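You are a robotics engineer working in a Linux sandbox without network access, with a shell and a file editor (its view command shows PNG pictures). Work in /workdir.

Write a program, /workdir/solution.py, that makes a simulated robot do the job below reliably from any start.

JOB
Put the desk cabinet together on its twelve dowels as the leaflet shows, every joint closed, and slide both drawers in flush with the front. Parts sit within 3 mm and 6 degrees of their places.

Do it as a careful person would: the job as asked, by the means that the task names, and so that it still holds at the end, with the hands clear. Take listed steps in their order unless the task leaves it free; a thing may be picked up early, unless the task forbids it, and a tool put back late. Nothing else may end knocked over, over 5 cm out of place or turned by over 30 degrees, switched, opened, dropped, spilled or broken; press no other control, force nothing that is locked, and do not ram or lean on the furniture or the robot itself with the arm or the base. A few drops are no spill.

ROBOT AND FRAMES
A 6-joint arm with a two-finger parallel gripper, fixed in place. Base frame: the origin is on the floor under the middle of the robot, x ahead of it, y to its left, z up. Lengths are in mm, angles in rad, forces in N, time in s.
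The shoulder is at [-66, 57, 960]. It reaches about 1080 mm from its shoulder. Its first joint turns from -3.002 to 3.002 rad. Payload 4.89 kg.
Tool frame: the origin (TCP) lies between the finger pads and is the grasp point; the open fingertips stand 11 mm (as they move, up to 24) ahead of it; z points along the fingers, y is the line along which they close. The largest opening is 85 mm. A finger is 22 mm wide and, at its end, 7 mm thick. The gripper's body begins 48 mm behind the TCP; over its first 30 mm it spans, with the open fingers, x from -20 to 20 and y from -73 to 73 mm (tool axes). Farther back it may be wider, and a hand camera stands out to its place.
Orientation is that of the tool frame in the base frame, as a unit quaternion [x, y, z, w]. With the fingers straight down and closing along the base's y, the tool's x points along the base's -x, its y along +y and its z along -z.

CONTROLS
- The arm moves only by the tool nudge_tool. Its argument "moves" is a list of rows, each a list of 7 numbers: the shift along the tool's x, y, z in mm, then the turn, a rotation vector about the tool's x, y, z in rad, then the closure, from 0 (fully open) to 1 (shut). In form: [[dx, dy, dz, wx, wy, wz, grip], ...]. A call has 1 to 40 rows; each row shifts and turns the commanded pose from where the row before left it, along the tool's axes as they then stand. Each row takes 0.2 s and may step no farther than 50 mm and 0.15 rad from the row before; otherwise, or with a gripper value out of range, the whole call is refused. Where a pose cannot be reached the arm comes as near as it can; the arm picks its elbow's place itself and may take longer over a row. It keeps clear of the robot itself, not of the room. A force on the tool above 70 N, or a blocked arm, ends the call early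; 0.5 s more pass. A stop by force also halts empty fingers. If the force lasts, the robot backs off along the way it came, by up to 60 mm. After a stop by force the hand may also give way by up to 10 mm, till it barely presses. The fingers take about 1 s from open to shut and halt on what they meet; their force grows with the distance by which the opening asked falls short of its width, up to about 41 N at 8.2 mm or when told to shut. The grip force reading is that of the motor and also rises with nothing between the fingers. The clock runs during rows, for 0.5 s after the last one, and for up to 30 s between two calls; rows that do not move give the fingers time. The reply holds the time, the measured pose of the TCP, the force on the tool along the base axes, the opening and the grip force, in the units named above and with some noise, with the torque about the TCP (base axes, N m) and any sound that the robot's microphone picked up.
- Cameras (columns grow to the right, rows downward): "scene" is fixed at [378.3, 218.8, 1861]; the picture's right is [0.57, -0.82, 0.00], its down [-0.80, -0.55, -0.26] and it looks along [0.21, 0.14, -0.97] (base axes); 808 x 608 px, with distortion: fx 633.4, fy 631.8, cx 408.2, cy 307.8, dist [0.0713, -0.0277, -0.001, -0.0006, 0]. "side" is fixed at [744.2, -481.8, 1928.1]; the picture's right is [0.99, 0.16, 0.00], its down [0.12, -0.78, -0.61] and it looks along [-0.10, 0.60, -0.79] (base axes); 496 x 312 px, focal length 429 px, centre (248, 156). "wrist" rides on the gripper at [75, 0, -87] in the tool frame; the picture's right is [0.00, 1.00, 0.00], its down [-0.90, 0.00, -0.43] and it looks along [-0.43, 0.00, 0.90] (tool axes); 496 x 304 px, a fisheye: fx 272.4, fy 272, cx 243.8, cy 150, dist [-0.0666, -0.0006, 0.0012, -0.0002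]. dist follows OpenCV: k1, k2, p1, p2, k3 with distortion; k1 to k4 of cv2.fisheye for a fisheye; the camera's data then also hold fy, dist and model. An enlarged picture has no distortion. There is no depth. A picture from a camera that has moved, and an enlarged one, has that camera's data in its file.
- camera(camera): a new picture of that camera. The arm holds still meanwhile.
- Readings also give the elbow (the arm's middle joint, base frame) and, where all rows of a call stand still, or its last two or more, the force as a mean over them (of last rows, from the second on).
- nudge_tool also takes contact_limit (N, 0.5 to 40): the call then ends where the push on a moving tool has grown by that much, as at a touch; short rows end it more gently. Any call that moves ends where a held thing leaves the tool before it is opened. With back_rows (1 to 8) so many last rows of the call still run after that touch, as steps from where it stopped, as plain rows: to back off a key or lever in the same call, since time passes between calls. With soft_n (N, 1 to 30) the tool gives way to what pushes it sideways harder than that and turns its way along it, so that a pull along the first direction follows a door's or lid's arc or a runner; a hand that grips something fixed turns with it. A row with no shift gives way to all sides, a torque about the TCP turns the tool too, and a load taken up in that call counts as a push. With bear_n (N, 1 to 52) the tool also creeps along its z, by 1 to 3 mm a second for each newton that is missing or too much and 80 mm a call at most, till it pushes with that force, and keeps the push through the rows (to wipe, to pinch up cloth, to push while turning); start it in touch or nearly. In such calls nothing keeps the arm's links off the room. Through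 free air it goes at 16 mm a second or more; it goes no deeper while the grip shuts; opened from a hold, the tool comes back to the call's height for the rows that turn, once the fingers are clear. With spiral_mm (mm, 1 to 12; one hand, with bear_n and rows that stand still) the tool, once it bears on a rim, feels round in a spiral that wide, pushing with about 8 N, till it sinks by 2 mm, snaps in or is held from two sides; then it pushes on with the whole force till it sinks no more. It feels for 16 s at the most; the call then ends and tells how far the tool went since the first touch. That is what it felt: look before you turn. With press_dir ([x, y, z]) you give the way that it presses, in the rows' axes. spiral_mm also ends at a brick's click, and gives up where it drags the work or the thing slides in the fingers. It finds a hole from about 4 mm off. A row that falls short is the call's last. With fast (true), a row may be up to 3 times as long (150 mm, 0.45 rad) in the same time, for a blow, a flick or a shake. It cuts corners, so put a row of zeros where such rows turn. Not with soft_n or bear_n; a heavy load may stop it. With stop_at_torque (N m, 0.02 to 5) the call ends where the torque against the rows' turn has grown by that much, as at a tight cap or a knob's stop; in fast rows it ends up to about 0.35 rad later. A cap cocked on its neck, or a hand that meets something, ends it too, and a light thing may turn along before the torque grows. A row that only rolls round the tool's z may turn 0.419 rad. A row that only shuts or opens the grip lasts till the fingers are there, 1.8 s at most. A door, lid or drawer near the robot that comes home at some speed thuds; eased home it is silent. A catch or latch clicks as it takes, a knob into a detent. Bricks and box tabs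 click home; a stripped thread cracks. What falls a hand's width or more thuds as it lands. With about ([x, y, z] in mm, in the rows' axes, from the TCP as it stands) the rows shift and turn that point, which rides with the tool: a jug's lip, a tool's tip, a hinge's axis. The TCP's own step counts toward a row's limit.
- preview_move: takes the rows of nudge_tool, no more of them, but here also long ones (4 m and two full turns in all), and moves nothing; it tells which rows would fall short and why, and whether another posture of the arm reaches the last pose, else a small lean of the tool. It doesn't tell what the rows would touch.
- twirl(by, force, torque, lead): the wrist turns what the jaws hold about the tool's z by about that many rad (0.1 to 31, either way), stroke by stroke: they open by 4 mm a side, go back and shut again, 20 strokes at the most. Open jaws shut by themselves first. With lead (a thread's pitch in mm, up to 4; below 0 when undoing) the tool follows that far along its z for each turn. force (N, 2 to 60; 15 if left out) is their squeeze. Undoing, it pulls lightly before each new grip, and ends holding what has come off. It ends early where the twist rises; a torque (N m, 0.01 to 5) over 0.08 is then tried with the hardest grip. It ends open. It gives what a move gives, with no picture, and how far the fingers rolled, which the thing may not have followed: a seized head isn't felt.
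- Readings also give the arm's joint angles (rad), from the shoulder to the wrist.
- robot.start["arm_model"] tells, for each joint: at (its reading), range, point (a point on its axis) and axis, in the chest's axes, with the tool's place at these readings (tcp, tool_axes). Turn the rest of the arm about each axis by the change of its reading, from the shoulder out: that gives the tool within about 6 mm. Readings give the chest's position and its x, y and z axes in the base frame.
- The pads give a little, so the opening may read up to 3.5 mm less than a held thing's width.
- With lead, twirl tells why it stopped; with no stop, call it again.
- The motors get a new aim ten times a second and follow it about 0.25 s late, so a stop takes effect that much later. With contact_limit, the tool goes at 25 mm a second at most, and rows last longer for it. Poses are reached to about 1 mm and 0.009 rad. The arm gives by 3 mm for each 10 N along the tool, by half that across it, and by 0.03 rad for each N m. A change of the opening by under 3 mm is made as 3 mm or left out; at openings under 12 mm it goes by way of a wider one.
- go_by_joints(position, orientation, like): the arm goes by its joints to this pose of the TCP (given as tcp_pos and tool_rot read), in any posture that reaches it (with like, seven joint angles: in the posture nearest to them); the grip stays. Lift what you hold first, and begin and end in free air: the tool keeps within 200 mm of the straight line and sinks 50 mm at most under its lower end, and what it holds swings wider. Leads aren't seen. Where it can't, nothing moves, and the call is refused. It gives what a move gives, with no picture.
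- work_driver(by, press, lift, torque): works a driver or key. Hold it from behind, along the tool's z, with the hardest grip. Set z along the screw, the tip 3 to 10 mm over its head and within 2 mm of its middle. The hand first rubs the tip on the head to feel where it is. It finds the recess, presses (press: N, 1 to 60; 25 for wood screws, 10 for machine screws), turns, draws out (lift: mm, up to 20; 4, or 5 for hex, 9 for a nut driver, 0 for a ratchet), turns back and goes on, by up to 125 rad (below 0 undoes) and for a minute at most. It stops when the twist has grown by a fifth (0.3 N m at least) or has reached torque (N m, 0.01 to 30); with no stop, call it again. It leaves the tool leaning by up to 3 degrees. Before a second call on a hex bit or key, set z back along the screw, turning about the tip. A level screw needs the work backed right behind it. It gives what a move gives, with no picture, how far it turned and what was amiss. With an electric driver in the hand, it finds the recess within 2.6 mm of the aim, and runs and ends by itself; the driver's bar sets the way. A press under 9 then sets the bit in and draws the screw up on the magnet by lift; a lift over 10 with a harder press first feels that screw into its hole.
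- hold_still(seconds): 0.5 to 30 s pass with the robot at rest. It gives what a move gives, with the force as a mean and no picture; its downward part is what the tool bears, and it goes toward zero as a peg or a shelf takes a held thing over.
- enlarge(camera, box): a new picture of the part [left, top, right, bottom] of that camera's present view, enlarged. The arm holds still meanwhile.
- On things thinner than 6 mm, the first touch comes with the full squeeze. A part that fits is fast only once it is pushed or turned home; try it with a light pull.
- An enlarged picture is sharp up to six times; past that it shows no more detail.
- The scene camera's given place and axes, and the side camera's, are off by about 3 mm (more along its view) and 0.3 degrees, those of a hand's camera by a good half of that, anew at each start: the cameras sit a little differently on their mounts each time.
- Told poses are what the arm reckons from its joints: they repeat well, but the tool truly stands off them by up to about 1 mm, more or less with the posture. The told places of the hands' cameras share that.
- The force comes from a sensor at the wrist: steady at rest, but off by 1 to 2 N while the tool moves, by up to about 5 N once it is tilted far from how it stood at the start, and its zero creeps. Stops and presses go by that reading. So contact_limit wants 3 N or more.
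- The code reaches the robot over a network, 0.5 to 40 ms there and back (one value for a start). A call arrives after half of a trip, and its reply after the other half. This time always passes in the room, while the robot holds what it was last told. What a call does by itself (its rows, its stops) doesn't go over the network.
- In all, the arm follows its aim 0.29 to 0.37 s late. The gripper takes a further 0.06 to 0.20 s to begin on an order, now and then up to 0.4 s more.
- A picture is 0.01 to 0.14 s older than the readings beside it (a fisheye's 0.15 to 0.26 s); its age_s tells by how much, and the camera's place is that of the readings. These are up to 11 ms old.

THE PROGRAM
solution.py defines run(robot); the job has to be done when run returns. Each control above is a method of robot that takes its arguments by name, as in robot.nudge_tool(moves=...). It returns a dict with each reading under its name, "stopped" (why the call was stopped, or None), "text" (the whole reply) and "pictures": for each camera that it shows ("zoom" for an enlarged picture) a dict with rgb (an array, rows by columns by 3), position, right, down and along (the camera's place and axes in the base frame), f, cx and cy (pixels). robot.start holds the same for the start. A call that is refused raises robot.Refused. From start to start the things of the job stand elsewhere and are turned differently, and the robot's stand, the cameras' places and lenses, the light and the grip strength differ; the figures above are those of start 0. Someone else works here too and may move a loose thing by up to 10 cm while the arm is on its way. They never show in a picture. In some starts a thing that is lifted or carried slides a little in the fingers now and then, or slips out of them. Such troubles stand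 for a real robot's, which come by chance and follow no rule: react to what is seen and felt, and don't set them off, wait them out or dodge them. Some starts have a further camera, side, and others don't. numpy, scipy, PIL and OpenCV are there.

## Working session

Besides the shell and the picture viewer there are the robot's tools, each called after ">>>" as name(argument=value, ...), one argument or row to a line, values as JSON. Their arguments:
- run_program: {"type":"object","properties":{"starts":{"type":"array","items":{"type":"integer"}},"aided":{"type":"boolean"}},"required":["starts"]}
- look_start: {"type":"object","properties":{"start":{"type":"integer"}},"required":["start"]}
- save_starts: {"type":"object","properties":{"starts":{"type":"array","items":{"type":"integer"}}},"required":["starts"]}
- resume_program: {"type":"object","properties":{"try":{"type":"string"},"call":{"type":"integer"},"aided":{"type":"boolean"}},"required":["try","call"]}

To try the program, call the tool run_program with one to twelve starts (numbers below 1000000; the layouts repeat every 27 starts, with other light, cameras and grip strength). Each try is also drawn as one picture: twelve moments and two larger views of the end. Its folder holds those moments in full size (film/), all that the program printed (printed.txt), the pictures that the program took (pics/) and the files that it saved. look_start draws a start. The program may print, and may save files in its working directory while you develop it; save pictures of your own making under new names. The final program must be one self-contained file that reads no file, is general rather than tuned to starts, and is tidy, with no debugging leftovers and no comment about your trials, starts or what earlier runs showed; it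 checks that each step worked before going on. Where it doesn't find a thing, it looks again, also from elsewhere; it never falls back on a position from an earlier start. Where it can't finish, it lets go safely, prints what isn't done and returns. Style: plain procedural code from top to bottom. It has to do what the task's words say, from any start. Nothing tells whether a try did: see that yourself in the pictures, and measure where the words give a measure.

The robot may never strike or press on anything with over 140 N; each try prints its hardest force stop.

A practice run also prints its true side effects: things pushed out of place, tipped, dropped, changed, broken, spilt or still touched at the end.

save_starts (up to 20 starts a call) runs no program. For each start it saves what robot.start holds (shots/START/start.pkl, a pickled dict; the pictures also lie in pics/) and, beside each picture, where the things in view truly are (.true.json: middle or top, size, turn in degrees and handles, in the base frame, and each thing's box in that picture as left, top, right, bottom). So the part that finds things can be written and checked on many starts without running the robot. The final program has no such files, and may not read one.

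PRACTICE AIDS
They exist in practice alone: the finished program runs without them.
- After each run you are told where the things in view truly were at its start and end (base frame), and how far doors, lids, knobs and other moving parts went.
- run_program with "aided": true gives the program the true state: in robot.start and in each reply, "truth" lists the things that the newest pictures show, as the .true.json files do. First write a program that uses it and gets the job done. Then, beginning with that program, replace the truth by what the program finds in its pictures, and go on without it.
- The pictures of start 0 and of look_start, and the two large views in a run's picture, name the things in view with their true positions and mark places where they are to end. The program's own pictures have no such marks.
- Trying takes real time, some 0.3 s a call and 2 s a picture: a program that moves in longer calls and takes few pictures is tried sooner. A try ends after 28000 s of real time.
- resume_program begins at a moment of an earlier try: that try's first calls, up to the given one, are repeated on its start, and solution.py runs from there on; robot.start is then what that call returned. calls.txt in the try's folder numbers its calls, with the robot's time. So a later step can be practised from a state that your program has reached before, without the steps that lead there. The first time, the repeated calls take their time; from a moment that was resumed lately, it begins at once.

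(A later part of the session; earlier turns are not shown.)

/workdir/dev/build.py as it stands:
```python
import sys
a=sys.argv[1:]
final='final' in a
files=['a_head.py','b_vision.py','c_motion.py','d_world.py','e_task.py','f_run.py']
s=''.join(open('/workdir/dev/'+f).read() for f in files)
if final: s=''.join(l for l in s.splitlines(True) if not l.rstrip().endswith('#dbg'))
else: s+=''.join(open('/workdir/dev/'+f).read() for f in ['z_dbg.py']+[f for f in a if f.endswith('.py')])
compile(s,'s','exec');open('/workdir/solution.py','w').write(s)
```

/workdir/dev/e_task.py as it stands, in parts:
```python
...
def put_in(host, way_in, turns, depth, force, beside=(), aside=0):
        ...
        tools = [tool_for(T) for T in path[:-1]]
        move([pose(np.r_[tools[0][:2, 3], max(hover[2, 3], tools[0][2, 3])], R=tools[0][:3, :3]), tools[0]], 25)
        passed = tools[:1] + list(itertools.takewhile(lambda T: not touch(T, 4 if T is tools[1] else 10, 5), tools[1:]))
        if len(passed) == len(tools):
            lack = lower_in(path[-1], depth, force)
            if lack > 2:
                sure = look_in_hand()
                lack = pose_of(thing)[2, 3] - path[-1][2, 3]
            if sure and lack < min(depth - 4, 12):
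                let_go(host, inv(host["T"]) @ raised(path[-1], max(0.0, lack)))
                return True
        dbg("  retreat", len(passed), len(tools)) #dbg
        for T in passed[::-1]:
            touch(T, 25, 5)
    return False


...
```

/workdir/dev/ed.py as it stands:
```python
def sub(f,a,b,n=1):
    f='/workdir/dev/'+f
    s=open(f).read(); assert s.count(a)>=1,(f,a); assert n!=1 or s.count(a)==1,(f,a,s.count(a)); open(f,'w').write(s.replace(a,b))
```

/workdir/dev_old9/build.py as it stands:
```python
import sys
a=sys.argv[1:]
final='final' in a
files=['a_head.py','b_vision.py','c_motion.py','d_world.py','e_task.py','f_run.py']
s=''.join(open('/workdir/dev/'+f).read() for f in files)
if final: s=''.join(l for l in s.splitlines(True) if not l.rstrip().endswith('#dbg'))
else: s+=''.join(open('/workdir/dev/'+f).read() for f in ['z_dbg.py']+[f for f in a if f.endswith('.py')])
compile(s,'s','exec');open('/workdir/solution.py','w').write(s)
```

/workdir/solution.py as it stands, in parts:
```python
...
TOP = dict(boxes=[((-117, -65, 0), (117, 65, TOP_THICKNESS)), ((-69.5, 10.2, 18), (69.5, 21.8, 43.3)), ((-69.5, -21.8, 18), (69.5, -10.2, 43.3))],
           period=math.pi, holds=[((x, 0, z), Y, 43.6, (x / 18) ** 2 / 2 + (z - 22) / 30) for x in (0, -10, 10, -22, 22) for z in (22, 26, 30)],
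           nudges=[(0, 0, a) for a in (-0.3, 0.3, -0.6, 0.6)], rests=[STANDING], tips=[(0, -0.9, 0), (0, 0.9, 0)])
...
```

```bash
cd /workdir && cat dev/c_motion.py
```

```text
# ---------------------------------------------------------------- the arm

S = {}          # the robot, its last readings, the commanded pose, the calibration and the things on the desk
FULL_OPENING = 85.3
SHUT = -1.0     # an opening that stands for the hardest grip
ROLL_LIMIT = 3.0


class Trouble(Exception):
    """A step did not work out; its text tells what was seen or felt."""


def learn_arm(start):
    model = start["arm_model"]
    point, axis = np.array(model["point"]) + start["chest position"], np.array(model["axis"])
    tcp = np.array(model["tcp"]) + start["chest position"]
    side = axis[1]
    offset = (point[6] - point[5]) @ -axis[5]
    wrist = point[5] - axis[5] * offset
    links = [np.linalg.norm(np.cross(point[b] - point[a], side)) for a, b in ((1, 3), (3, 4))]
    S.update(shoulder=point[0], upper=links[0], fore=links[1], sideways=(wrist - point[0]) @ side, wrist=offset,
             hand=np.linalg.norm(tcp - wrist), reach=sum(links) - 3)


def posture(T):
    """The arm's coordinates for tool poses: swing, the wrist's place in the arm's plane (out, up), pitch, lean, roll."""
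    x, z = T[..., :3, 0], T[..., :3, 2]
    W = T[..., :3, 3] - S["hand"] * z - S["shoulder"]
    swing = np.arctan2(W[..., 1], W[..., 0]) - np.arcsin(np.minimum(1.0, S["sideways"] / np.hypot(W[..., 0], W[..., 1])))
    out, side = (np.stack([np.cos(a), np.sin(a), 0 * a], -1) for a in (swing, swing + QUARTER))
    e = unit(np.cross(z, side))
    V = W - S["wrist"] * e
    return np.stack([swing, dot(V, out), V[..., 2], np.arctan2(e[..., 2], dot(e, out)), np.arcsin(np.clip(dot(z, side), -1, 1)),
                     np.arctan2(dot(np.cross(x, e), z), -dot(e, x))], -1)


def tool_at(q):
    out, side = np.array([math.cos(q[0]), math.sin(q[0]), 0]), np.array([-math.sin(q[0]), math.cos(q[0]), 0])
    e = math.cos(q[3]) * out + math.sin(q[3]) * np.array(UP)
    z = math.sin(q[4]) * side + math.cos(q[4]) * np.cross(side, e)
    x = -math.cos(q[5]) * e - math.sin(q[5]) * np.cross(z, e)
    p = S["shoulder"] + q[1] * out + [0, 0, q[2]] + S["sideways"] * side + S["wrist"] * e + S["hand"] * z
    return pose(p, R=np.stack([x, np.cross(z, x), z], 1))


def reachable(T, spare=0.0):
    _, out, up, pitch, lean, roll = np.moveaxis(posture(T), -1, 0)
    far = np.hypot(out, up)
    return (far > 250) & (far < S["reach"] - spare) & (pitch > -0.85) & (abs(lean) < 1.15) & (abs(roll) < ROLL_LIMIT - spare / 200)


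def outward(p):
    return unit((np.asarray(p) - S["shoulder"]) * [1, 1, 0])


def distance(p):
    return np.linalg.norm((np.asarray(p) - S["shoulder"])[..., :2], axis=-1)


def bearing(p):
    return math.atan2(*outward(p)[1::-1])


def pointing_down(p, yaw, lean=0.0):
    """The tool at p with its camera on the side opposite to yaw; lean tips the fingers towards yaw."""
    return pose(p, yaw) @ pose(R=np.diag([-1.0, 1.0, -1.0])) @ step([0, 0, 0, 0, -lean, 0])


def raised(T, by):
    return shift(z=by) @ T


def fingertip(opening):
    return math.sqrt(57 ** 2 - (opening / 2 - 6) ** 2) - 33


def hand_boxes(opening):
    tip, w = fingertip(opening), opening / 2
    boxes = [((-19, -42, -98), (19, 42, -48)), ((-38, -38, -190), (38, 38, -96)), ((-56, -18, -125), (-33, 18, -81))]
    for x, y0, y1, z0, z1 in [(11, w, w + 7, tip - 38, tip), (7.5, w, w + 13.5, tip - 41, tip - 5), (15, w, w + 33, tip - 55, tip - 37),
                              (19, min(w, 8) + w / 2, 47 + 0.7 * w, tip - 68, tip - 55), (19, min(w, 8) + w / 2, 56 + w / 2, -92, tip - 68)]:
        boxes += [((-x, y0, z0), (x, y1, z1)), ((-x, -y1, z0), (x, -y0, z1))]
    return boxes


def surface(boxes, pitch):
    points = []
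    for lo, hi in boxes:
        axes = [np.linspace(a, b, int(math.ceil((b - a) / pitch)) + 1) for a, b in zip(lo, hi)]
        grid = np.stack(np.meshgrid(*axes, indexing="ij"), -1).reshape(-1, 3)
        points.append(grid[((grid == lo) | (grid == hi)).any(1)])
    return np.concatenate(points)


def gap(points, bodies, radius=0.0):
    """The least distance between the points (or balls) and the bodies."""
    least = 1e3
    low, high = points.min(0), points.max(0)
    for T, lo, hi in bodies:
        middle, half = (lo + hi) / 2, (hi - lo) / 2
        centre = at(T, middle)
        if np.linalg.norm(np.maximum(0, np.maximum(low - centre, centre - high))) - np.linalg.norm(half) - np.max(radius) < min(least, 40):
            d = np.abs((points - centre) @ T[:3, :3]) - half
            least = min(least, (np.linalg.norm(np.maximum(d, 0), axis=1) + np.minimum(d.max(1), 0) - radius).min())
    return least


def arm_balls(T):
    q = posture(T)
    out, side = np.array([math.cos(q[0]), math.sin(q[0]), 0]), np.array([-math.sin(q[0]), math.cos(q[0]), 0])
    far = min(math.hypot(q[1], q[2]), S["reach"])
    rise = math.atan2(q[2], q[1]) + math.acos(np.clip((far ** 2 + S["upper"] ** 2 - S["fore"] ** 2) / (2 * far * S["upper"]), -1, 1))
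    elbow = S["shoulder"] + S["upper"] * (math.cos(rise) * out + math.sin(rise) * np.array(UP))
    V = S["shoulder"] + q[1] * out + [0, 0, q[2]]
    W = T[:3, 3] - S["hand"] * T[:3, 2]
    chain = [elbow, V, V - 25 * side, V + S["sideways"] * side, W, W + 60 * T[:3, 2]]
    return np.concatenate([np.linspace(a, b, 8) for a, b in zip(chain, chain[1:])])


@functools.cache
def skin(opening):
    """Points on the hand and its camera."""
    boxes = hand_boxes(opening)
    return np.concatenate([surface(boxes[3:7], 4), surface(boxes[:3] + boxes[7:] + [((36, -18, -130), (99, 18, -81))], 9)])


def hand_gap(T, opening, bodies):
    """How far the hand and the wrist keep from the bodies."""
    return min(gap(at(T, skin(round(opening))), bodies), gap(arm_balls(T), bodies, 62.0))


def note(reply):
    S.update(reply=reply, tool=pose(reply["tcp_pos"], R=Rotation.from_quat(reply["tool_rot"]).as_matrix()),
             force=np.array(reply["contact_force"], float), opening=reply["gripper_width"])
    return reply


def check_hold():
    stop = S["reply"]["stopped"] or ""
    if held() and S["grip"] == SHUT and ("left the tool" in stop or S["opening"] < held()["grip"]["width"] / 2):
        S.update(aim=S["tool"], adrift=True)
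        raise Trouble("the %s slipped in the fingers" % held()["name"])


def rows_along(poses, stride):
    """Rows from the commanded pose through the poses. Each is rounded as the arm would, and the next makes up for it."""
    rows, here = [], S["aim"]
    closure = 1.0 if S["grip"] == SHUT else round(1 - S["grip"] / FULL_OPENING, 3)
    for goal in poses:
        origin, change = here, inv(here) @ goal
        turn = turn_of(change)
        n = max(1, math.ceil(max(np.linalg.norm(change[:3, 3]) / stride, np.linalg.norm(turn) / (0.003 * stride)) - 0.02))
        for k in range(1, n + 1):
            part = inv(here) @ origin @ step(np.r_[change[:3, 3], turn] * k / n)
            row = np.r_[np.round(part[:3, 3], 1), np.round(turn_of(part), 4)]
            here = here @ step(row)
            rows.append(([float(v) for v in row] + [closure], here))
    return rows


def move(poses, stride=45.0, rest=0, **options):
    """Moves through the poses by at most stride mm a row, then rests for some rows. Tells whether it got there.

    Only a move with options may be stopped on the way; any other stop is trouble."""
    rows = rows_along(poses, stride)
    rows += [([0.0] * 6 + rows[-1][0][6:], rows[-1][1])] * rest
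    for first in range(0, len(rows), 40):
        batch = rows[first:first + 40]
        reply = note(S["robot"].nudge_tool(moves=[row for row, _ in batch], **options))
        S["aim"] = batch[-1][1]
        dbg_move(reply, options) #dbg
        if reply["stopped"] or "bear_n" in options or "out of reach" in reply["text"]:
            S.update(aim=S["tool"], adrift=True)
        check_hold()
        if reply["stopped"] and not options:
            raise Trouble("the arm " + reply["stopped"])
        if reply["stopped"]:
            return False
    return True


def touch(goal, limit=4.0, stride=2.5):
    """Goes slowly and straight towards the goal until the tool meets something. Tells whether it did."""
    start = S["aim"]
    if move([goal], stride, contact_limit=limit):
        return False
    if np.linalg.norm(turn_of(inv(start) @ goal)) < 0.03:
        way = unit((goal - start)[:3, 3])
        S["aim"] = pose(start[:3, 3] + way * ((S["tool"] - start)[:3, 3] @ way), R=goal[:3, :3])
    return True


def press(force, floor, stride=11.0):
    """Pushes straight down with up to that force until the tool is at the height floor, then eases off.

    The arm gives way under the load, outwards and by pitching; the aim leads by as much."""
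    start, tare, aside = S["aim"], S["force"], np.zeros(3)
    out = outward(start[:3, 3])
    for _ in range(10):
        push, level = S["force"] - tare, S["tool"][2, 3]
        load = max(0.0, level - S["aim"][2, 3] + min(0.5 * (force - push[2]), stride))
        aside += 0.1 * push * [1, 1, 0]
        lead = Rotation.from_rotvec(0.0009 * load * np.cross(UP, out)).as_matrix()
        move([pose(np.r_[start[:2, 3], level - load] + aside - 0.13 * load * out, R=lead @ start[:3, :3])], stride / 4, rest=2)
        dbg("       press", round(S["tool"][2, 3] - floor, 2), S["force"] - tare) #dbg
        if S["tool"][2, 3] < floor or (S["force"][2] - tare[2] > 0.9 * force - 1 and level - S["tool"][2, 3] < 0.2):
            break
    move([raised(start, S["tool"][2, 3] - start[2, 3])], 10)


def set_grip(opening, rest=0):
    S["grip"] = opening
    move([S["aim"]], rest=rest)


def anchor(T):
    """Commands the pose outright, so that the commanded pose is known again after a stop. T is where the tool is, in free air."""
    try:
        note(S["robot"].go_by_joints(position=[float(v) for v in T[:3, 3]], like=S["reply"]["joint angles"],
                                     orientation=[float(v) for v in Rotation.from_matrix(T[:3, :3]).as_quat()]))
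        S.update(aim=T, adrift=False)
    except S["robot"].Refused:
        dbg("anchor refused") #dbg
        S["aim"] = S["tool"]
    check_hold()


def within_reach(q):
    q = q.copy()
    q[1] = min(q[1], math.sqrt((S["reach"] - 0.5) ** 2 - q[2] ** 2))
    return q


def route(start, goal, height, radius):
    """Poses from start to goal: up to the height, round within the radius, and down. Gives the three legs."""
    ends = [posture(start), posture(goal)]
    near = abs(ends[0][0] - ends[1][0]) < 0.12 and abs(ends[0][5] - ends[1][5]) < 0.5
    stations = []
    for T, q in zip((start, goal), ends):
        above = within_reach(q + [0, 0, max(0.0, height - T[2, 3]), 0, 0, 0])
        inward = 0.0 if near else max(0.0, distance(tool_at(above)[:3, 3]) - radius)
        stations.append([q, above, above - [0, inward, 0, 0, 0, 0]])
    stations = stations[0] + stations[1][::-1]
    legs = []
    for k, (a, b) in enumerate(zip(stations, stations[1:])):
        n = math.ceil(np.max(np.abs(b - a) / [0.045, 40, 40, 0.09, 0.09, 0.125]) - 0.02)
        legs.append([])
        for i in range(1, n + 1):
            q = a + (b - a) * i / n
            if k in (0, 4):
                q[1] = max(a[1], b[1])
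            if k == 2:
                q[2] += max(0.0, height - tool_at(q)[2, 3])
            legs[k].append(tool_at(within_reach(q)))
    return legs[0], legs[1] + legs[2] + legs[3], legs[4] + [goal]


# ---------------------------------------------------------------- taking pictures

def wrist_view(points):
    """An enlarged wrist picture that holds the points."""
    lens = S["lens"]
    Q = at(inv(S["tool"] @ S["eye"]), points)
    q = np.clip(Q[:, :2] / np.maximum(Q[:, 2:], 10), [-0.95, -0.95], [0.95, 0.62])
    middle, half = (q.min(0) + q.max(0)) / 2, max(0.152, (q.max(0) - q.min(0)).max() / 2 + 0.02)
    middle[1] = np.clip(middle[1], -0.55, 0.5)
    ends = middle + [[-half, 0], [half, 0]]
    r = np.linalg.norm(ends, axis=1, keepdims=True) + 1e-9
    angle = np.arctan(r)
    uv = ends / r * angle * (1 + lens["dist"][0] * angle ** 2) * lens["f"] + [lens["cx"], lens["cy"]]
    height, width = lens["rgb"].shape[:2]
    box = np.clip([uv[0, 0], uv[:, 1].min() - 5, uv[1, 0], uv[:, 1].max() + 5], 0, [width, height] * 2)
    picture = S["robot"].enlarge(camera="wrist", box=[int(round(v)) for v in box])["pictures"]["zoom"]
    view = as_view(picture, S["mount"])
    view["tool"] = view["T"] @ inv(S["mount"]) @ inv(S["eye"])
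    view["hand"] = solids(dict(boxes=hand_boxes(S["opening"])), view["tool"], 1.0)
    view["rgb"] = picture["rgb"] #dbg
    return view


def scene_view(points=None):
    """The scene camera's picture, or an enlarged part of it that holds the points."""
    if points is None:
        picture = S["robot"].camera(camera="scene")["pictures"]["scene"]
    else:
        uv = project(S["overview"], points)
        middle, half = (uv.min(0) + uv.max(0)) / 2, np.maximum((uv.max(0) - uv.min(0)) / 2 + 6, [68, 51])
        height, width = S["overview"]["img"].shape[:2]
        box = np.clip(np.r_[middle - half, middle + half], [0, 0, 20, 20], [width - 20, height - 20, width, height])
        picture = S["robot"].enlarge(camera="scene", box=[int(v) for v in box])["pictures"]["zoom"]
    view = as_view(picture)
    view["T"] = S["scene_error"] @ view["T"]
    view["rgb"] = picture["rgb"] #dbg
    return view


def viewpoint(point, yaw, lean, far):
    """The tool pose from which the wrist camera sees the point well ahead of the fingers, from that far."""
    T = pointing_down((0, 0, 0), yaw, lean)
    T[:3, 3] = point - at(T, S["eye"][:3, 3] + far * np.array([-0.28, 0, 0.96]))
    return tool_at(within_reach(posture(T)))
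```

```bash
cd /workdir/dev && cp -r /workdir/dev /workdir/dev_old10 && python3 - <<'E'
from ed import sub
sub('e_task.py','''            if sure and lack < min(depth - 4, 12):
''','''            if sure and lack < (3 if thing["shape"] is TOP and least > 0.5 else min(depth - 4, 12)):
''')
E
python3 build.py && cd .. && wc -l solution.py && cat dev/d_world.py
```

```text
2457 solution.py


# ---------------------------------------------------------------- the things on the desk
# A thing is a dict with its name, shape and pose T. One that sits in another (its host) or in the hand has its pose there as seat.
# A thing that is lost has no pose, only a trail: the places where it was last, or over which it was carried.
# If the hand itself left it somewhere, it also has the pose that was meant for it.

ROUGH = [5, 5, 2, 0.002, 0.002, 0.1]       # slacks for a fit: on the desk at an unknown height,
FLAT = [5, 5, 0.4, 0.002, 0.002, 0.1]      # on the measured desk,
PLAY = [1, 1, 0.3, 0.004, 0.004, 0.02]     # in a seat,
FREE = [5, 5, 5, 0.1, 0.1, 0.1]            # and lying anyhow
PATCH = 190.0                              # half the side of a patch of the desk that is searched in one picture


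def add_thing(name, shape, host=None, seat=None):
    S["things"].append(dict(name=name, shape=shape, T=None, trail=None, meant=None, host=host, seat=seat))


def named(name):
    return next(thing for thing in S["things"] if thing["name"] == name)


def guests(host):
    return [thing for thing in S["things"] if thing["host"] == host["name"]]


def held():
    return next((thing for thing in S["things"] if thing["host"] == "hand"), None)


def lost():
    return [thing for thing in S["things"] if not thing["host"] and thing["T"] is None]


def pose_of(thing):
    if thing["host"] == "hand":
        return S["tool"] @ thing["seat"]
    if not thing["host"]:
        return thing["T"]
    T = pose_of(named(thing["host"]))
    return None if T is None else T @ thing["seat"]


def known(thing):
    if pose_of(thing) is None:
        raise Trouble("the %s was not found" % thing["name"])
    return pose_of(thing)


def lose(thing, why, meant=None):
    """Forgets where the thing is, so that the next survey searches for it. Gives the trouble to raise."""
    here = pose_of(thing)[:3, 3]
    before = thing["T"][:3, 3] if thing is held() else here
    trail = np.linspace(here, before, 1 + round(np.linalg.norm((here - before)[:2]) / PATCH))
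    thing.update(trail=trail * [1, 1, 0] + [0, 0, S["desk"]], meant=meant, host=None, T=None)
    return Trouble("the %s %s" % (thing["name"], why))


def whole(host, but=()):
    """The shape of a thing together with what sits in it."""
    inside = [guest for guest in guests(host) if not any(guest is other for other in but)]
    seats = [guest["seat"][:3, 3] for guest in inside]
    even = all(any(np.linalg.norm(p * [-1, -1, 1] - q) < 3 for q in seats) for p in seats)
    return dict(joined([(host["shape"], np.eye(4))] + [(guest["shape"], guest["seat"]) for guest in inside]),
                period=host["shape"]["period"] if even else 2 * math.pi)


def bodies(but=(), grow=0.0):
    """The bodies of all things whose place is known, but for the given ones and what sits in them."""
    left_out = [thing["name"] for thing in but if thing]
    return [body for thing in S["things"] if thing["name"] not in left_out and thing["host"] not in left_out and pose_of(thing) is not None
            for body in solids(thing["shape"], pose_of(thing), grow)]


def in_the_way(thing):
    """The bodies that may hide the thing."""
    return bodies([thing, held()]) + (solids(whole(held()), pose_of(held()), 2) if held() else [])


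def desk_body():
    return [(shift(z=S["desk"]), np.array([330.0, -800, -50]), np.array([1500.0, 1300, 0]))]


def extent(thing, margin=0.0):
    return corners(solids(whole(thing), pose_of(thing), margin))


def middle_of(shape, T):
    box = corners(solids(shape, np.eye(4)))
    return at(T, (box.min(0) + box.max(0)) / 2)


def points_on(shape, T, pitch):
    return np.concatenate([at(place, surface([(lo, hi)], pitch)) for place, lo, hi in solids(shape, T)])


def rests_of(shape):
    return [step(rest) for rest in shape.get("rests", [STANDING])]


def flips_of(shape):
    return [about(middle_of(shape, np.eye(4)), math.pi * np.array(axis)) for axis in shape.get("flips", [])]


def rest_of(thing):
    """The number of the rest that comes nearest to how the thing lies."""
    return int(np.argmin([tilt_of(known(thing) @ inv(rest)) for rest in rests_of(thing["shape"])]))


def neighbours(thing, having):
    """The other things on the desk whose shapes have that entry."""
    return [other for other in S["things"] if other is not thing and not other["host"] and other["T"] is not None and having in other["shape"]]


def clearance_map(taken, rim=15):
    """For each place of the desk's chart: how far it lies, seen from above, from the bodies and from a rim along the desk's edge."""
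    chart = S["chart"]
    free = ~covered(chart, taken) & ndimage.binary_erosion(chart["desk"], iterations=round(rim / chart["cell"]))
    return cv2.distanceTransform(free.astype(np.uint8), cv2.DIST_L2, 5) * chart["cell"]


# ---------------------------------------------------------------- getting about

def ways_round(goal, height):
    """Routes to the goal, from the handiest on. A load goes over the desk, and round open drawers, as far as it can."""
    low = [route(S["aim"], goal, height + extra, radius) for extra, radius in ((0, 850), (0, 820), (15, 790), (15, 760), (40, 720))]
    if held():
        drawers = [body for other in neighbours(held(), "tips") if other["shape"] is DRAWER for body in solids(DRAWER, other["T"], 10)]
        clearance = clearance_map(drawers, 40)
        low.sort(key=lambda legs: sum(max(0, 30 - read_off(S["chart"], clearance, T[:3, 3])) for T in legs[1]) // 30)
    return low + [route(S["aim"], goal, height + 130, 720)]


def travel(goal, rest=3):
    """Goes to the goal over the top of everything on the desk, and clear of the leaflet."""
    load = held()
    points = np.concatenate([skin(85)[::7]] + ([points_on(whole(load), load["seat"], 25)] if load else []))
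    tops = [corners([body])[:, 2].max() for body in bodies([load, named("leaflet")])]
    tops += [S["desk"] + 75] + [S["desk"] + 135 for _ in lost()]
    between = [tool_at(q) for q in np.linspace(posture(S["aim"]), posture(goal), 7)]
    height = max(tops) + 18 + max([T[2, 3] - at(T, points)[:, 2].min() for T in between] + [fingertip(0)])
    others = bodies([load])
    for up, across, down in ways_round(goal, height):
        if all(gap(at(T, points), others) > 12 and gap(arm_balls(T), others, 62.0) > 0 for T in across[::2]):
            break
    if S["adrift"]:
        move([S["aim"]] + up + across, rest=1)
        anchor(S["aim"])
        up = across = []
    move(up + across + down, rest=rest)
    if np.linalg.norm((S["tool"] - goal)[:3, 3]) > 8:
        raise Trouble("the arm did not get to where it was sent")


def park():
    """Swings the arm out of the scene camera's sight of the desk."""
    eye = S["overview"]["T"][:3, 3]
    spots = np.array([[x, y, S["desk"]] for x in range(350, 1200, 60) for y in range(-250, 950, 60) if x + 0.9 * y > 680], float)
    rays = unit(spots - eye)
    now = posture(S["aim"])
    options = []
    for swing in (-1.3, -1.0, 1.3, 1.6):
        T = tool_at(np.array([swing, 400, 290, 0, 0, now[5] if held() else 0]))
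        clearance = np.linalg.norm(np.cross((arm_balls(T) - eye)[:, None], rays[None]), axis=2).min()
        options.append((min(clearance, 130) - 10 * abs(swing - now[0]), T))
    travel(max(options, key=lambda option: option[0])[1])


def view_of(point, yaw, far):
    """Goes to where the wrist camera sees the point from that far, looking towards yaw or nearly so."""
    others = bodies([held()]) + desk_body()
    load = points_on(whole(held()), held()["seat"], 15) if held() else np.zeros((1, 3))
    for more, turn, lean in itertools.product((0, 60, 130), (0, 0.35, -0.35, 0.8, -0.8), (0.25, 0)):
        T = viewpoint(point, yaw + turn, lean, far + more)
        if reachable(T) and min(hand_gap(T, S["opening"], others), gap(at(T, load), others)) > 15:
            return travel(T)
    raise Trouble("the hand finds no room to look")


# ---------------------------------------------------------------- finding things

LEANS = [(0, 0, 0)] + [(a * x, a * y, 0) for a in (0.25, 0.5, 0.75) for x, y in ((1, 0), (-1, 0), (0, 1), (0, -1))]


def search_desk(thing, chart):
    """The pose of a thing that stands anywhere on the desk between the other things, or None."""
    shape, others = whole(thing), bodies([thing])
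    found = candidates(chart, shape, chart["desk"] & ~covered(chart, bodies([thing], 6)), 3)
    best = max((fit([chart["view"]], shape, T, ROUGH, (6, 6, 0, 0, 0, 0.08), others) for _, T in found), key=trust)
    T = best[0]
    if shape["period"] > math.pi:
        view = scene_view(corners(solids(shape, T, 15)))
        T = max((fit([view], shape, T @ pose(yaw=yaw), ROUGH, (6, 6, 0, 0, 0, 0.05), others) for yaw in (0, math.pi)), key=trust)[0]
    dbg("  found", thing["name"], T[:3, 3], round(math.degrees(yaw_of(T))), round(best[1], 2), round(trust(best), 2)) #dbg
    return pose(np.r_[T[:2, 3], S["desk"]], yaw_of(T)) if trust(best) > 0.55 else None


def pass_over_known(view):
    """Marks the edges in a picture that the hand and the known things account for, so that a search passes them over."""
    fresh = np.ones(view["img"].shape[:2], np.float32)
    blanks = view["hand"] + (solids(whole(held()), pose_of(held()), 2) if held() else [])
    for thing in S["things"]:
        if thing["host"] or thing["T"] is None:
            continue
        if thing["shape"] is LEAFLET:
            blanks = blanks + solids(LEAFLET, thing["T"], 4)
        for m in fit_along(pose(thing["T"][:3, 3]), [view], whole(thing), thing["T"], ROUGH, None, bodies([thing]))[2]:
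            halves = m["normal"][:, ::-1] * [1, -1] * 2.2 * m["scale"]
            ends = np.round(np.stack([m["uv"] - halves, m["uv"] + halves], 1)).astype(np.int32)
            cv2.polylines(fresh, list(ends), False, 0, int(2 + 1.2 * m["scale"]))
    for box in (corners([body]) for body in blanks):
        if at(inv(view["T"]), box)[:, 2].min() > 5:
            cv2.fillConvexPoly(fresh, cv2.convexHull(np.round(project(view, box)).astype(np.int32)), 0)
    return dict(view, fresh=fresh)


def sight_axes(view, point):
    """A frame at the point whose z runs to the camera."""
    z = unit(view["T"][:3, 3] - point)
    x = unit(np.cross(Y, z))
    return pose(point, R=np.stack([x, np.cross(z, x), z], 1))


def on_top(shape, T, view, others):
    """The pose moved along the line of sight until it is neither in the other things nor mostly behind them."""
    eye, points = view["T"][:3, 3], points_on(shape, T, 8)
    way = unit(eye - middle_of(shape, T))
    for far in range(0, 130, 4):
        if gap(points + far * way, others) > -4 and hidden(eye, points + far * way, others).mean() < 0.6:
            return pose(far * way) @ T
    return T


def guesses(thing, view, spot):
    """How a lost thing may lie round the spot, going by one picture. Each guess has its evidence and its line of sight."""
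    shape, others = whole(thing), bodies([thing])
    chart = chart_of(view, S["desk"], spot - PATCH, spot + PATCH, 1.5, view["T"][:3, 3] - spot)
    free = read_off(S["chart"], S["chart"]["desk"], np.stack([chart["x"], chart["y"]], -1))
    rough = []
    for rest, lean in itertools.product(rests_of(thing["shape"]), LEANS if "rests" in thing["shape"] else LEANS[:1]):
        lie = step([0, 0, 0, *lean]) @ rest
        lie = raised(lie, corners(solids(shape, rest))[:, 2].min() - corners(solids(shape, lie))[:, 2].min())
        found = candidates(chart, dict(joined([(shape, lie)]), period=shape["period"]), free, 1 if any(lean) else 3)
        rough += [(merit * (1 if any(lean) else 1.2), T @ lie) for merit, T in found if merit > 0]
    rough = [T for _, T in sorted(rough, key=lambda pair: -pair[0])[:12]]
    rough += [T @ pose(yaw=math.pi) for T in rough[:2] if shape["period"] > math.pi]
    fits = []
    for T in rough:
        for start in (T, on_top(shape, T, view, others)):
            fits.append(fit_along(sight_axes(view, middle_of(shape, start)), [view], shape, start, FREE, (3, 3, 0, 0, 0, 0.05), others))
    fits = sorted((result for result in fits if trust(result) > 0.4), key=evidence, reverse=True) #dbg
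    for r in fits[:3]: dbg("    guess", thing["name"], middle_of(shape, r[0]), r[0][2, :3] * 100, round(r[1], 2), round(trust(r), 2), round(evidence(r))) #dbg
    dbg_fit("guess " + thing["name"], view, [(shape, r[0]) for r in fits[:1]], others) #dbg
    return [dict(T=result[0], evidence=evidence(result), axes=sight_axes(view, middle_of(shape, result[0]))) for result in fits if trust(result) > 0.4]


def right_way_up(shape, T):
    """The same pose of the shape, flipped to come nearest to one of its rests."""
    T = min((T @ flip for flip in [np.eye(4)] + flips_of(shape)), key=lambda T: min(tilt_of(T @ inv(rest)) for rest in rests_of(shape)))
    x = unit(np.cross(UP, T[:3, 2]) + [1e-6, 0, 0])
    return pose(T[:3, 3], R=np.stack([x, np.cross(T[:3, 2], x), T[:3, 2]], 1)) if shape is DOWEL else T


def levelled(thing, T):
    """The pose near T in which the thing lies exactly in one of its rests, on whatever is beneath it."""
    shape = thing["shape"]
    middle, floor = middle_of(shape, T), S["desk"]
    for body in bodies([thing, held()]):
        top = corners([body])[:, 2].max()
        if floor < top < middle[2] + 1 and gap(np.r_[middle[:2], top - 1][None], [body]) < 0:
            floor = top
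    rest = min(rests_of(shape), key=lambda rest: tilt_of(T @ inv(rest)))
    return pose(np.r_[middle[:2], floor], yaw_of(T @ inv(rest))) @ pose(-middle_of(shape, rest) * [1, 1, 0]) @ rest


def fit_rack(rack, T, views):
    """Fits the rack by itself from near T, and then its panels, which can slide along their slots and lean in them.

    Gives the fit of the whole. If that is good, the panels keep their new seats."""
    others, panels = in_the_way(rack), guests(rack)
    seats = [panel["seat"] for panel in panels]

    def hiding(but=None):
        return others + [body for panel in panels if panel is not but for body in solids(PANEL, T @ panel["seat"], 1)]

    def fit_in_slot(panel):
        slot = T @ pose(RACK_SEATS[int(panel["seat"][1, 3] > 0)])
        lean = math.atan(panel["seat"][2, 1] / panel["seat"][1, 1])
        starts = [slot @ step([0, 0, 0, turn - lean, 0, 0]) @ inv(slot) @ T @ panel["seat"] for turn in (0, -RACK_PLAY, RACK_PLAY)]
        slack, span, front = [5, 0.5, 0.3, 0.02, 0.004, 0.004], (28, 0, 0, 0.02, 0, 0), hiding(panel) + solids(RACK, T)
        seen, score, matches = max((fit_along(slot, views, PANEL, start, slack, span, front) for start in starts), key=evidence)
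        dbg("    in rack", panel["name"], (inv(T) @ seen @ inv(panel["seat"]))[:3, 3], 1000 * turn_of(inv(T) @ seen @ inv(panel["seat"])), round(score, 2)) #dbg
        if score > 0.5:
            panel["seat"] = inv(T) @ seen
        return score > 0.45 or not matches

    for span in ((16, 16, 0, 0, 0, 0.1), None):
        alone = fit(views, RACK, T, PLAY, span, hiding())
        T = alone[0]
        missing = [panel for panel in panels if not fit_in_slot(panel)]
    dbg("    rack alone", round(trust(alone), 2), round(evidence(alone))) #dbg
    if len(missing) == 1 and trust(alone) > 0.72 and evidence(alone) > 35 * len(views):
        missing[0].update(host=None, T=T @ missing[0]["seat"])
        raise lose(missing[0], "is not in the rack")
    result = fit(views, whole(rack), T, FLAT, None, others)
    if result[1] < 0.6:
        for panel, seat in zip(panels, seats):
            panel["seat"] = seat
    return result


def inspect(thing, guessed):
    """Looks from two sides at the place of these guesses. Gives how far the best fit can be trusted, and its pose."""
    shape, others = whole(thing), in_the_way(thing)
    spot = guessed[0]["axes"][:3, 3]
    views = []
    for turn in (0.9, -0.9):
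        thing["T"] = guessed[0]["T"]
        try:
            view_of(spot, bearing(spot) + turn, 250)
        finally:
            thing["T"] = None
        views.append(pass_over_known(wrist_view(corners(solids(shape, guessed[0]["T"], 28)))))
    fits = []
    for guess in guessed[:8]:
        result = [guess["T"]]
        for span in ((4, 4, 22, 0, 0, 0), (1.5, 1.5, 3, 0.12, 0.12, 0.04), None):
            result = fit_along(pose(middle_of(shape, result[0]), R=guess["axes"][:3, :3]), views, shape, result[0], FREE, span, others)
        fits.append(result)
    best = max(fits, key=evidence)
    if thing["shape"] is RACK and guests(thing) and trust(best) < 0.75:
        best = max(best, fit_rack(thing, pose(np.r_[best[0][:2, 3], S["desk"]], yaw_of(best[0])), views), key=trust)
        shape = whole(thing)
    dbg("    inspected", thing["name"], middle_of(shape, best[0]), best[0][2, :3] * 100, round(best[1], 2), round(trust(best), 2), [round(evidence(r)) for r in fits]) #dbg
    for view in views: dbg_fit("inspect " + thing["name"], view, [(shape, best[0])], others) #dbg
    T = right_way_up(thing["shape"], best[0])
    level, box = levelled(thing, T), corners(solids(shape, np.eye(4)))
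    flat = fit_along(pose(level[:3, 3]), views, shape, level, FLAT, (3, 3, 0, 0, 0, 0.08), others)
    dbg("    level", middle_of(shape, flat[0]), round(flat[1], 2), round(trust(flat), 2), round(evidence(flat)), round(np.abs(at(level, box) - at(T, box)).max(), 1)) #dbg
    sure = max(trust(result) * min(1.0, evidence(result) / 28) for result in (flat, best))
    if evidence(flat) > 0.85 * evidence(best) > 0:
        return sure, levelled(thing, flat[0])
    return sure, level if np.abs(at(level, box) - at(T, box)).max() < 2.2 else T


def hunt(thing):
    """Searches for a lost thing where it was left, then patch by patch, first along its trail, with both cameras."""
    if thing["meant"] is not None:
        middle = middle_of(thing["shape"], thing["meant"])
        sure, T = inspect(thing, [dict(T=about(middle, 0.6 * np.array(lean)) @ thing["meant"], axes=pose(middle)) for lean in LEANS[:5]])
        if sure > 0.48:
            return T
    desk = np.array([(x, y, S["desk"]) for x in range(350, 1200, 240) for y in range(-450, 1000, 240)], float)
    desk = desk[read_off(S["chart"], ndimage.binary_dilation(S["chart"]["desk"], iterations=20), desk)]
    best = (0.55 if S["troubles"] < 3 else 0.45, None)
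    for spots, close in itertools.product([desk] if thing["trail"] is None else [thing["trail"], desk], (False, True)):
        guessed = []
        if not close:
            park()
        for spot in spots:
            patch = spot + np.array([(x, y, 0) for x in (-150, 150) for y in (-150, 150)])
            if close:
                view_of(spot, bearing(spot), 360)
            guessed += guesses(thing, pass_over_known(wrist_view(patch) if close else scene_view(patch)), spot)
        guessed.sort(key=lambda guess: -guess["evidence"])
        for _ in range(min(len(guessed), 4, 1 + len(spots))):
            near = [np.linalg.norm((guess["axes"] - guessed[0]["axes"])[:3, 3]) < 45 for guess in guessed]
            if guessed:
                best = max(best, inspect(thing, list(itertools.compress(guessed, near))), key=lambda found: found[0])
            if best[0] > (0.6 if close else 0.7):
                return best[1]
            guessed = [guess for guess, tried in zip(guessed, near) if not tried]
    return best[1]


def still_there(thing, view):
    result = fit_along(pose(thing["T"][:3, 3]), [view], whole(thing), thing["T"], ROUGH, (4, 4, 0, 0, 0, 0.03), bodies([thing]))
    dbg("  check", thing["name"], result[0][:3, 3] - thing["T"][:3, 3], round(result[1], 2)) #dbg
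    return result[1] > 0.6 or all(m["shown"] < 0.25 for m in result[2])


def survey():
    """Searches for the things that are lost, and for those that a scene picture shows to have moved.

    A lost thing may lie on another and hide it, so the others are judged only once it is found."""
    park()
    S["overview"] = view = scene_view()
    S["chart"] = desk_map(view, S["desk"])
    placed = [thing for thing in S["things"] if not thing["host"] and thing["T"] is not None]
    doubtful = [(thing, scene_view(extent(thing, 25))) for thing in placed if not still_there(thing, view)]
    for thing in lost():
        if thing["trail"] is None:
            thing["T"] = search_desk(thing, S["chart"])
    for thing in lost():
        thing["T"] = hunt(thing)
    moved = [thing for thing, close in doubtful if not still_there(thing, view) and not still_there(thing, close)]
    for thing in moved:
        lose(thing, "has moved")
    for thing in lost() if moved else []:
        thing["T"] = hunt(thing)


def calibrate():
    """Looks at the base from several sides and solves for the wrist camera's true mount and the desk's height."""
    base = named("base")
    rough = T = known(base)
    sights = []
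    for yaw, lean, far in [(0, 0.5, 270), (1.3, 0.3, 300), (2.4, 0, 270), (0.6, 0, 300), (-1.3, 0.3, 300), (-2.6, 0, 270)]:
        travel(viewpoint(at(T, (0, 0, BASE_TOP)), bearing(T[:3, 3]) + yaw, lean, far))
        view = wrist_view(corners(solids(BASE, T, 14)))
        seen, score, matches = fit([view], BASE, T, [5, 5, 5, 0.02, 0.02, 0.1], (14, 14, 6, 0, 0, 0.03), bodies([base]))
        dbg("cal", seen[:3, 3], turn_of(seen) * 1000, round(score, 2)) #dbg
        if score < 0.65 or np.linalg.norm(seen[:2, 3] - T[:2, 3]) > (12 if sights else 20):
            base.update(T=None, trail=None)
            raise Trouble("the base is not where it was seen")
        sights += matches
        T = pose(seen[:3, 3], yaw_of(seen))

    def misfit(x):
        place = T @ step([x[0], x[1], x[2], 0, 0, x[3]])
        errors = [x[4:] / np.repeat([0.7, 0.0012], 3)]
        for m in sights:
            view = dict(m["view"], T=m["view"]["T"] @ step(x[4:]))
            errors.append(np.sqrt(m["vote"]) * dot(project(view, at(place, m["P"])) - m["uv"], m["normal"]))
        return np.concatenate(errors)

    x = optimize.least_squares(misfit, np.zeros(10), x_scale="jac").x
    if np.sqrt(np.mean(misfit(x) ** 2)) > 1.2:
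        base.update(T=None, trail=None)
        raise Trouble("the pictures of the base do not agree")
    base["T"] = T @ step([x[0], x[1], x[2], 0, 0, x[3]])
    S.update(mount=step(x[4:]), desk=base["T"][2, 3], scene_error=pose(base["T"][:3, 3] - rough[:3, 3]))
    for thing in S["things"]:
        if thing["T"] is not None and thing is not base:
            thing["T"] = S["scene_error"] @ thing["T"]
    dbg("calibrated", base["T"][:3, 3], math.degrees(yaw_of(base["T"])), x[4:7], x[7:] * 1000, "rms", np.sqrt(np.mean(misfit(x) ** 2))) #dbg


def look(thing):
    """Corrects, by a wrist picture from here, the pose of a thing on the desk. Gives the picture."""
    view = wrist_view(extent(thing, 14))
    shifty = [guest for guest in guests(thing) if "tips" in thing["shape"] or thing["shape"] is BASE and guest["shape"] in (PANEL, DRAWER)]
    shape = whole(thing, shifty)
    others = in_the_way(thing) + [body for guest in shifty for body in solids(guest["shape"], pose_of(guest), 1)]
    score = -1.0
    for span, gain in ((None, 0), ((4, 4, 0, 0, 0, 0.03), 0.03), ((24, 24, 0, 0, 0, 0.2), 0.08)):
        if score + 2.5 * gain < 1:
            tried = fit_along(pose(np.r_[thing["T"][:2, 3], S["desk"]]), [view], shape, thing["T"], FLAT, span, others)
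            dbg("  look", thing["name"], tried[0][:3, 3] - thing["T"][:3, 3], round(1000 * yaw_of(tried[0] @ inv(thing["T"]))), round(tried[1], 2)) #dbg
            if tried[1] > score + gain:
                T, score, _ = tried
    if thing["shape"] is RACK and guests(thing) and score < 0.72:
        T, score = max((T, score), fit_rack(thing, thing["T"], [view])[:2], key=lambda found: found[1])
        shape = whole(thing) #dbg
        dbg("  rack and panels", T[:3, 3] - thing["T"][:3, 3], round(score, 2)) #dbg
    dbg_fit(thing["name"], view, [(shape, T)], others) #dbg
    if score < (0.5 if shifty and "tips" in thing["shape"] else 0.58):
        raise lose(thing, "is not where it was seen")
    thing["T"] = pose(np.r_[T[:2, 3], thing["T"][2, 3]], yaw_of(T @ inv(thing["T"]))) @ pose(R=thing["T"][:3, :3])
    return view


def look_in_seat(thing, view, slack=PLAY, span=(2, 2, 0, 0, 0, 0.03)):
    """Corrects the pose of a thing in its host by a picture. Tells whether the picture shows it there."""
    T, score, _ = fit([view], thing["shape"], pose_of(thing), slack, span, in_the_way(thing))
    dbg("  seat", thing["name"], (inv(pose_of(thing)) @ T)[:3, 3], 1000 * turn_of(inv(pose_of(thing)) @ T), round(score, 2)) #dbg
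    if score > 0.5:
        change = inv(named(thing["host"])["T"]) @ T @ inv(thing["seat"])
        for part in [thing] + [other for other in guests(named(thing["host"])) if other.get("stands on") == thing["name"]]:
            part["seat"] = change @ part["seat"]
    return score > 0.5


def look_at_parts(host, parts, view, span=(2, 2, 0, 0, 0, 0.03)):
    """Corrects by a picture how the host itself stands, and then these parts, which have play in it."""
    others = in_the_way(host) + [body for guest in guests(host) for body in solids(guest["shape"], pose_of(guest))]
    T, score, _ = fit([view], host["shape"], host["T"], PLAY, None, others)
    dbg("  base alone", (inv(host["T"]) @ T)[:3, 3], round(1000 * yaw_of(inv(host["T"]) @ T)), round(score, 2)) #dbg
    if score > 0.5:
        host["T"] = pose(np.r_[T[:2, 3], S["desk"]], yaw_of(T))
    for part in parts:
        look_in_seat(part, view, span=span)


def edge_on(thing):
    """Whether the held thing is a panel between the pads, of which the wrist camera sees only the edges."""
    return thing["shape"] is PANEL and thing["grip"]["width"] < 10


def look_in_hand(least=0.7):
    """Corrects how the held thing sits in the fingers; it may have slid along the pads or turned between them.

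    Gives False for a panel that seems to have done so, by a score under the least; a picture of its edges does not tell how."""
    thing = held()
    view = wrist_view(extent(thing, 10))
    T, closing = view["tool"] @ thing["seat"], view["tool"][:3, 1]
    level = unit(np.cross(UP, closing))
    pads = pose(at(view["tool"], (0, 0, 12)), R=np.stack([level, closing, np.cross(level, closing)], 1))
    shape, across = (HELD_DOWEL, 0) if thing["shape"] is DOWEL else (HELD_PANEL, 0) if edge_on(thing) else (whole(thing), 1)
    sag = 0.02 if thing["shape"] is DRAWER else 0.004
    score = -1.0
    for slide, swing, gain in ((0, 0, 0), (26, 0.02, 0.05), (9, 0.25, 0.06), (26, 0.6, 0.15))[:1 if edge_on(thing) else 4]:
        if score + 2.5 * gain < 1:
            slack = [0.1 + 2 * across, 0.3, 2, sag, 0.05, 0.004] if slide else [0.1 + 0.3 * across, 0.3, 0.4, sag, 0.01, 0.004]
            tried = fit_along(pads, [view], shape, T, slack, ((4 + 20 * swing) * across, 0, slide, 0, swing, 0) if slide else None, bodies([thing]))
            dbg("  in hand", thing["name"], (inv(pads) @ tried[0] @ inv(T) @ pads)[:3, 3], 1000 * turn_of(inv(pads) @ tried[0] @ inv(T) @ pads), round(tried[1], 2)) #dbg
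            if tried[1] > score + 1.6 * gain:
                seen, score, _ = tried
    dbg_fit("held " + thing["name"], view, [(shape, seen)], bodies([thing])) #dbg
    if score > 0.45:
        thing["seat"] = inv(view["tool"]) @ seen
    return score > least or not edge_on(thing)
```

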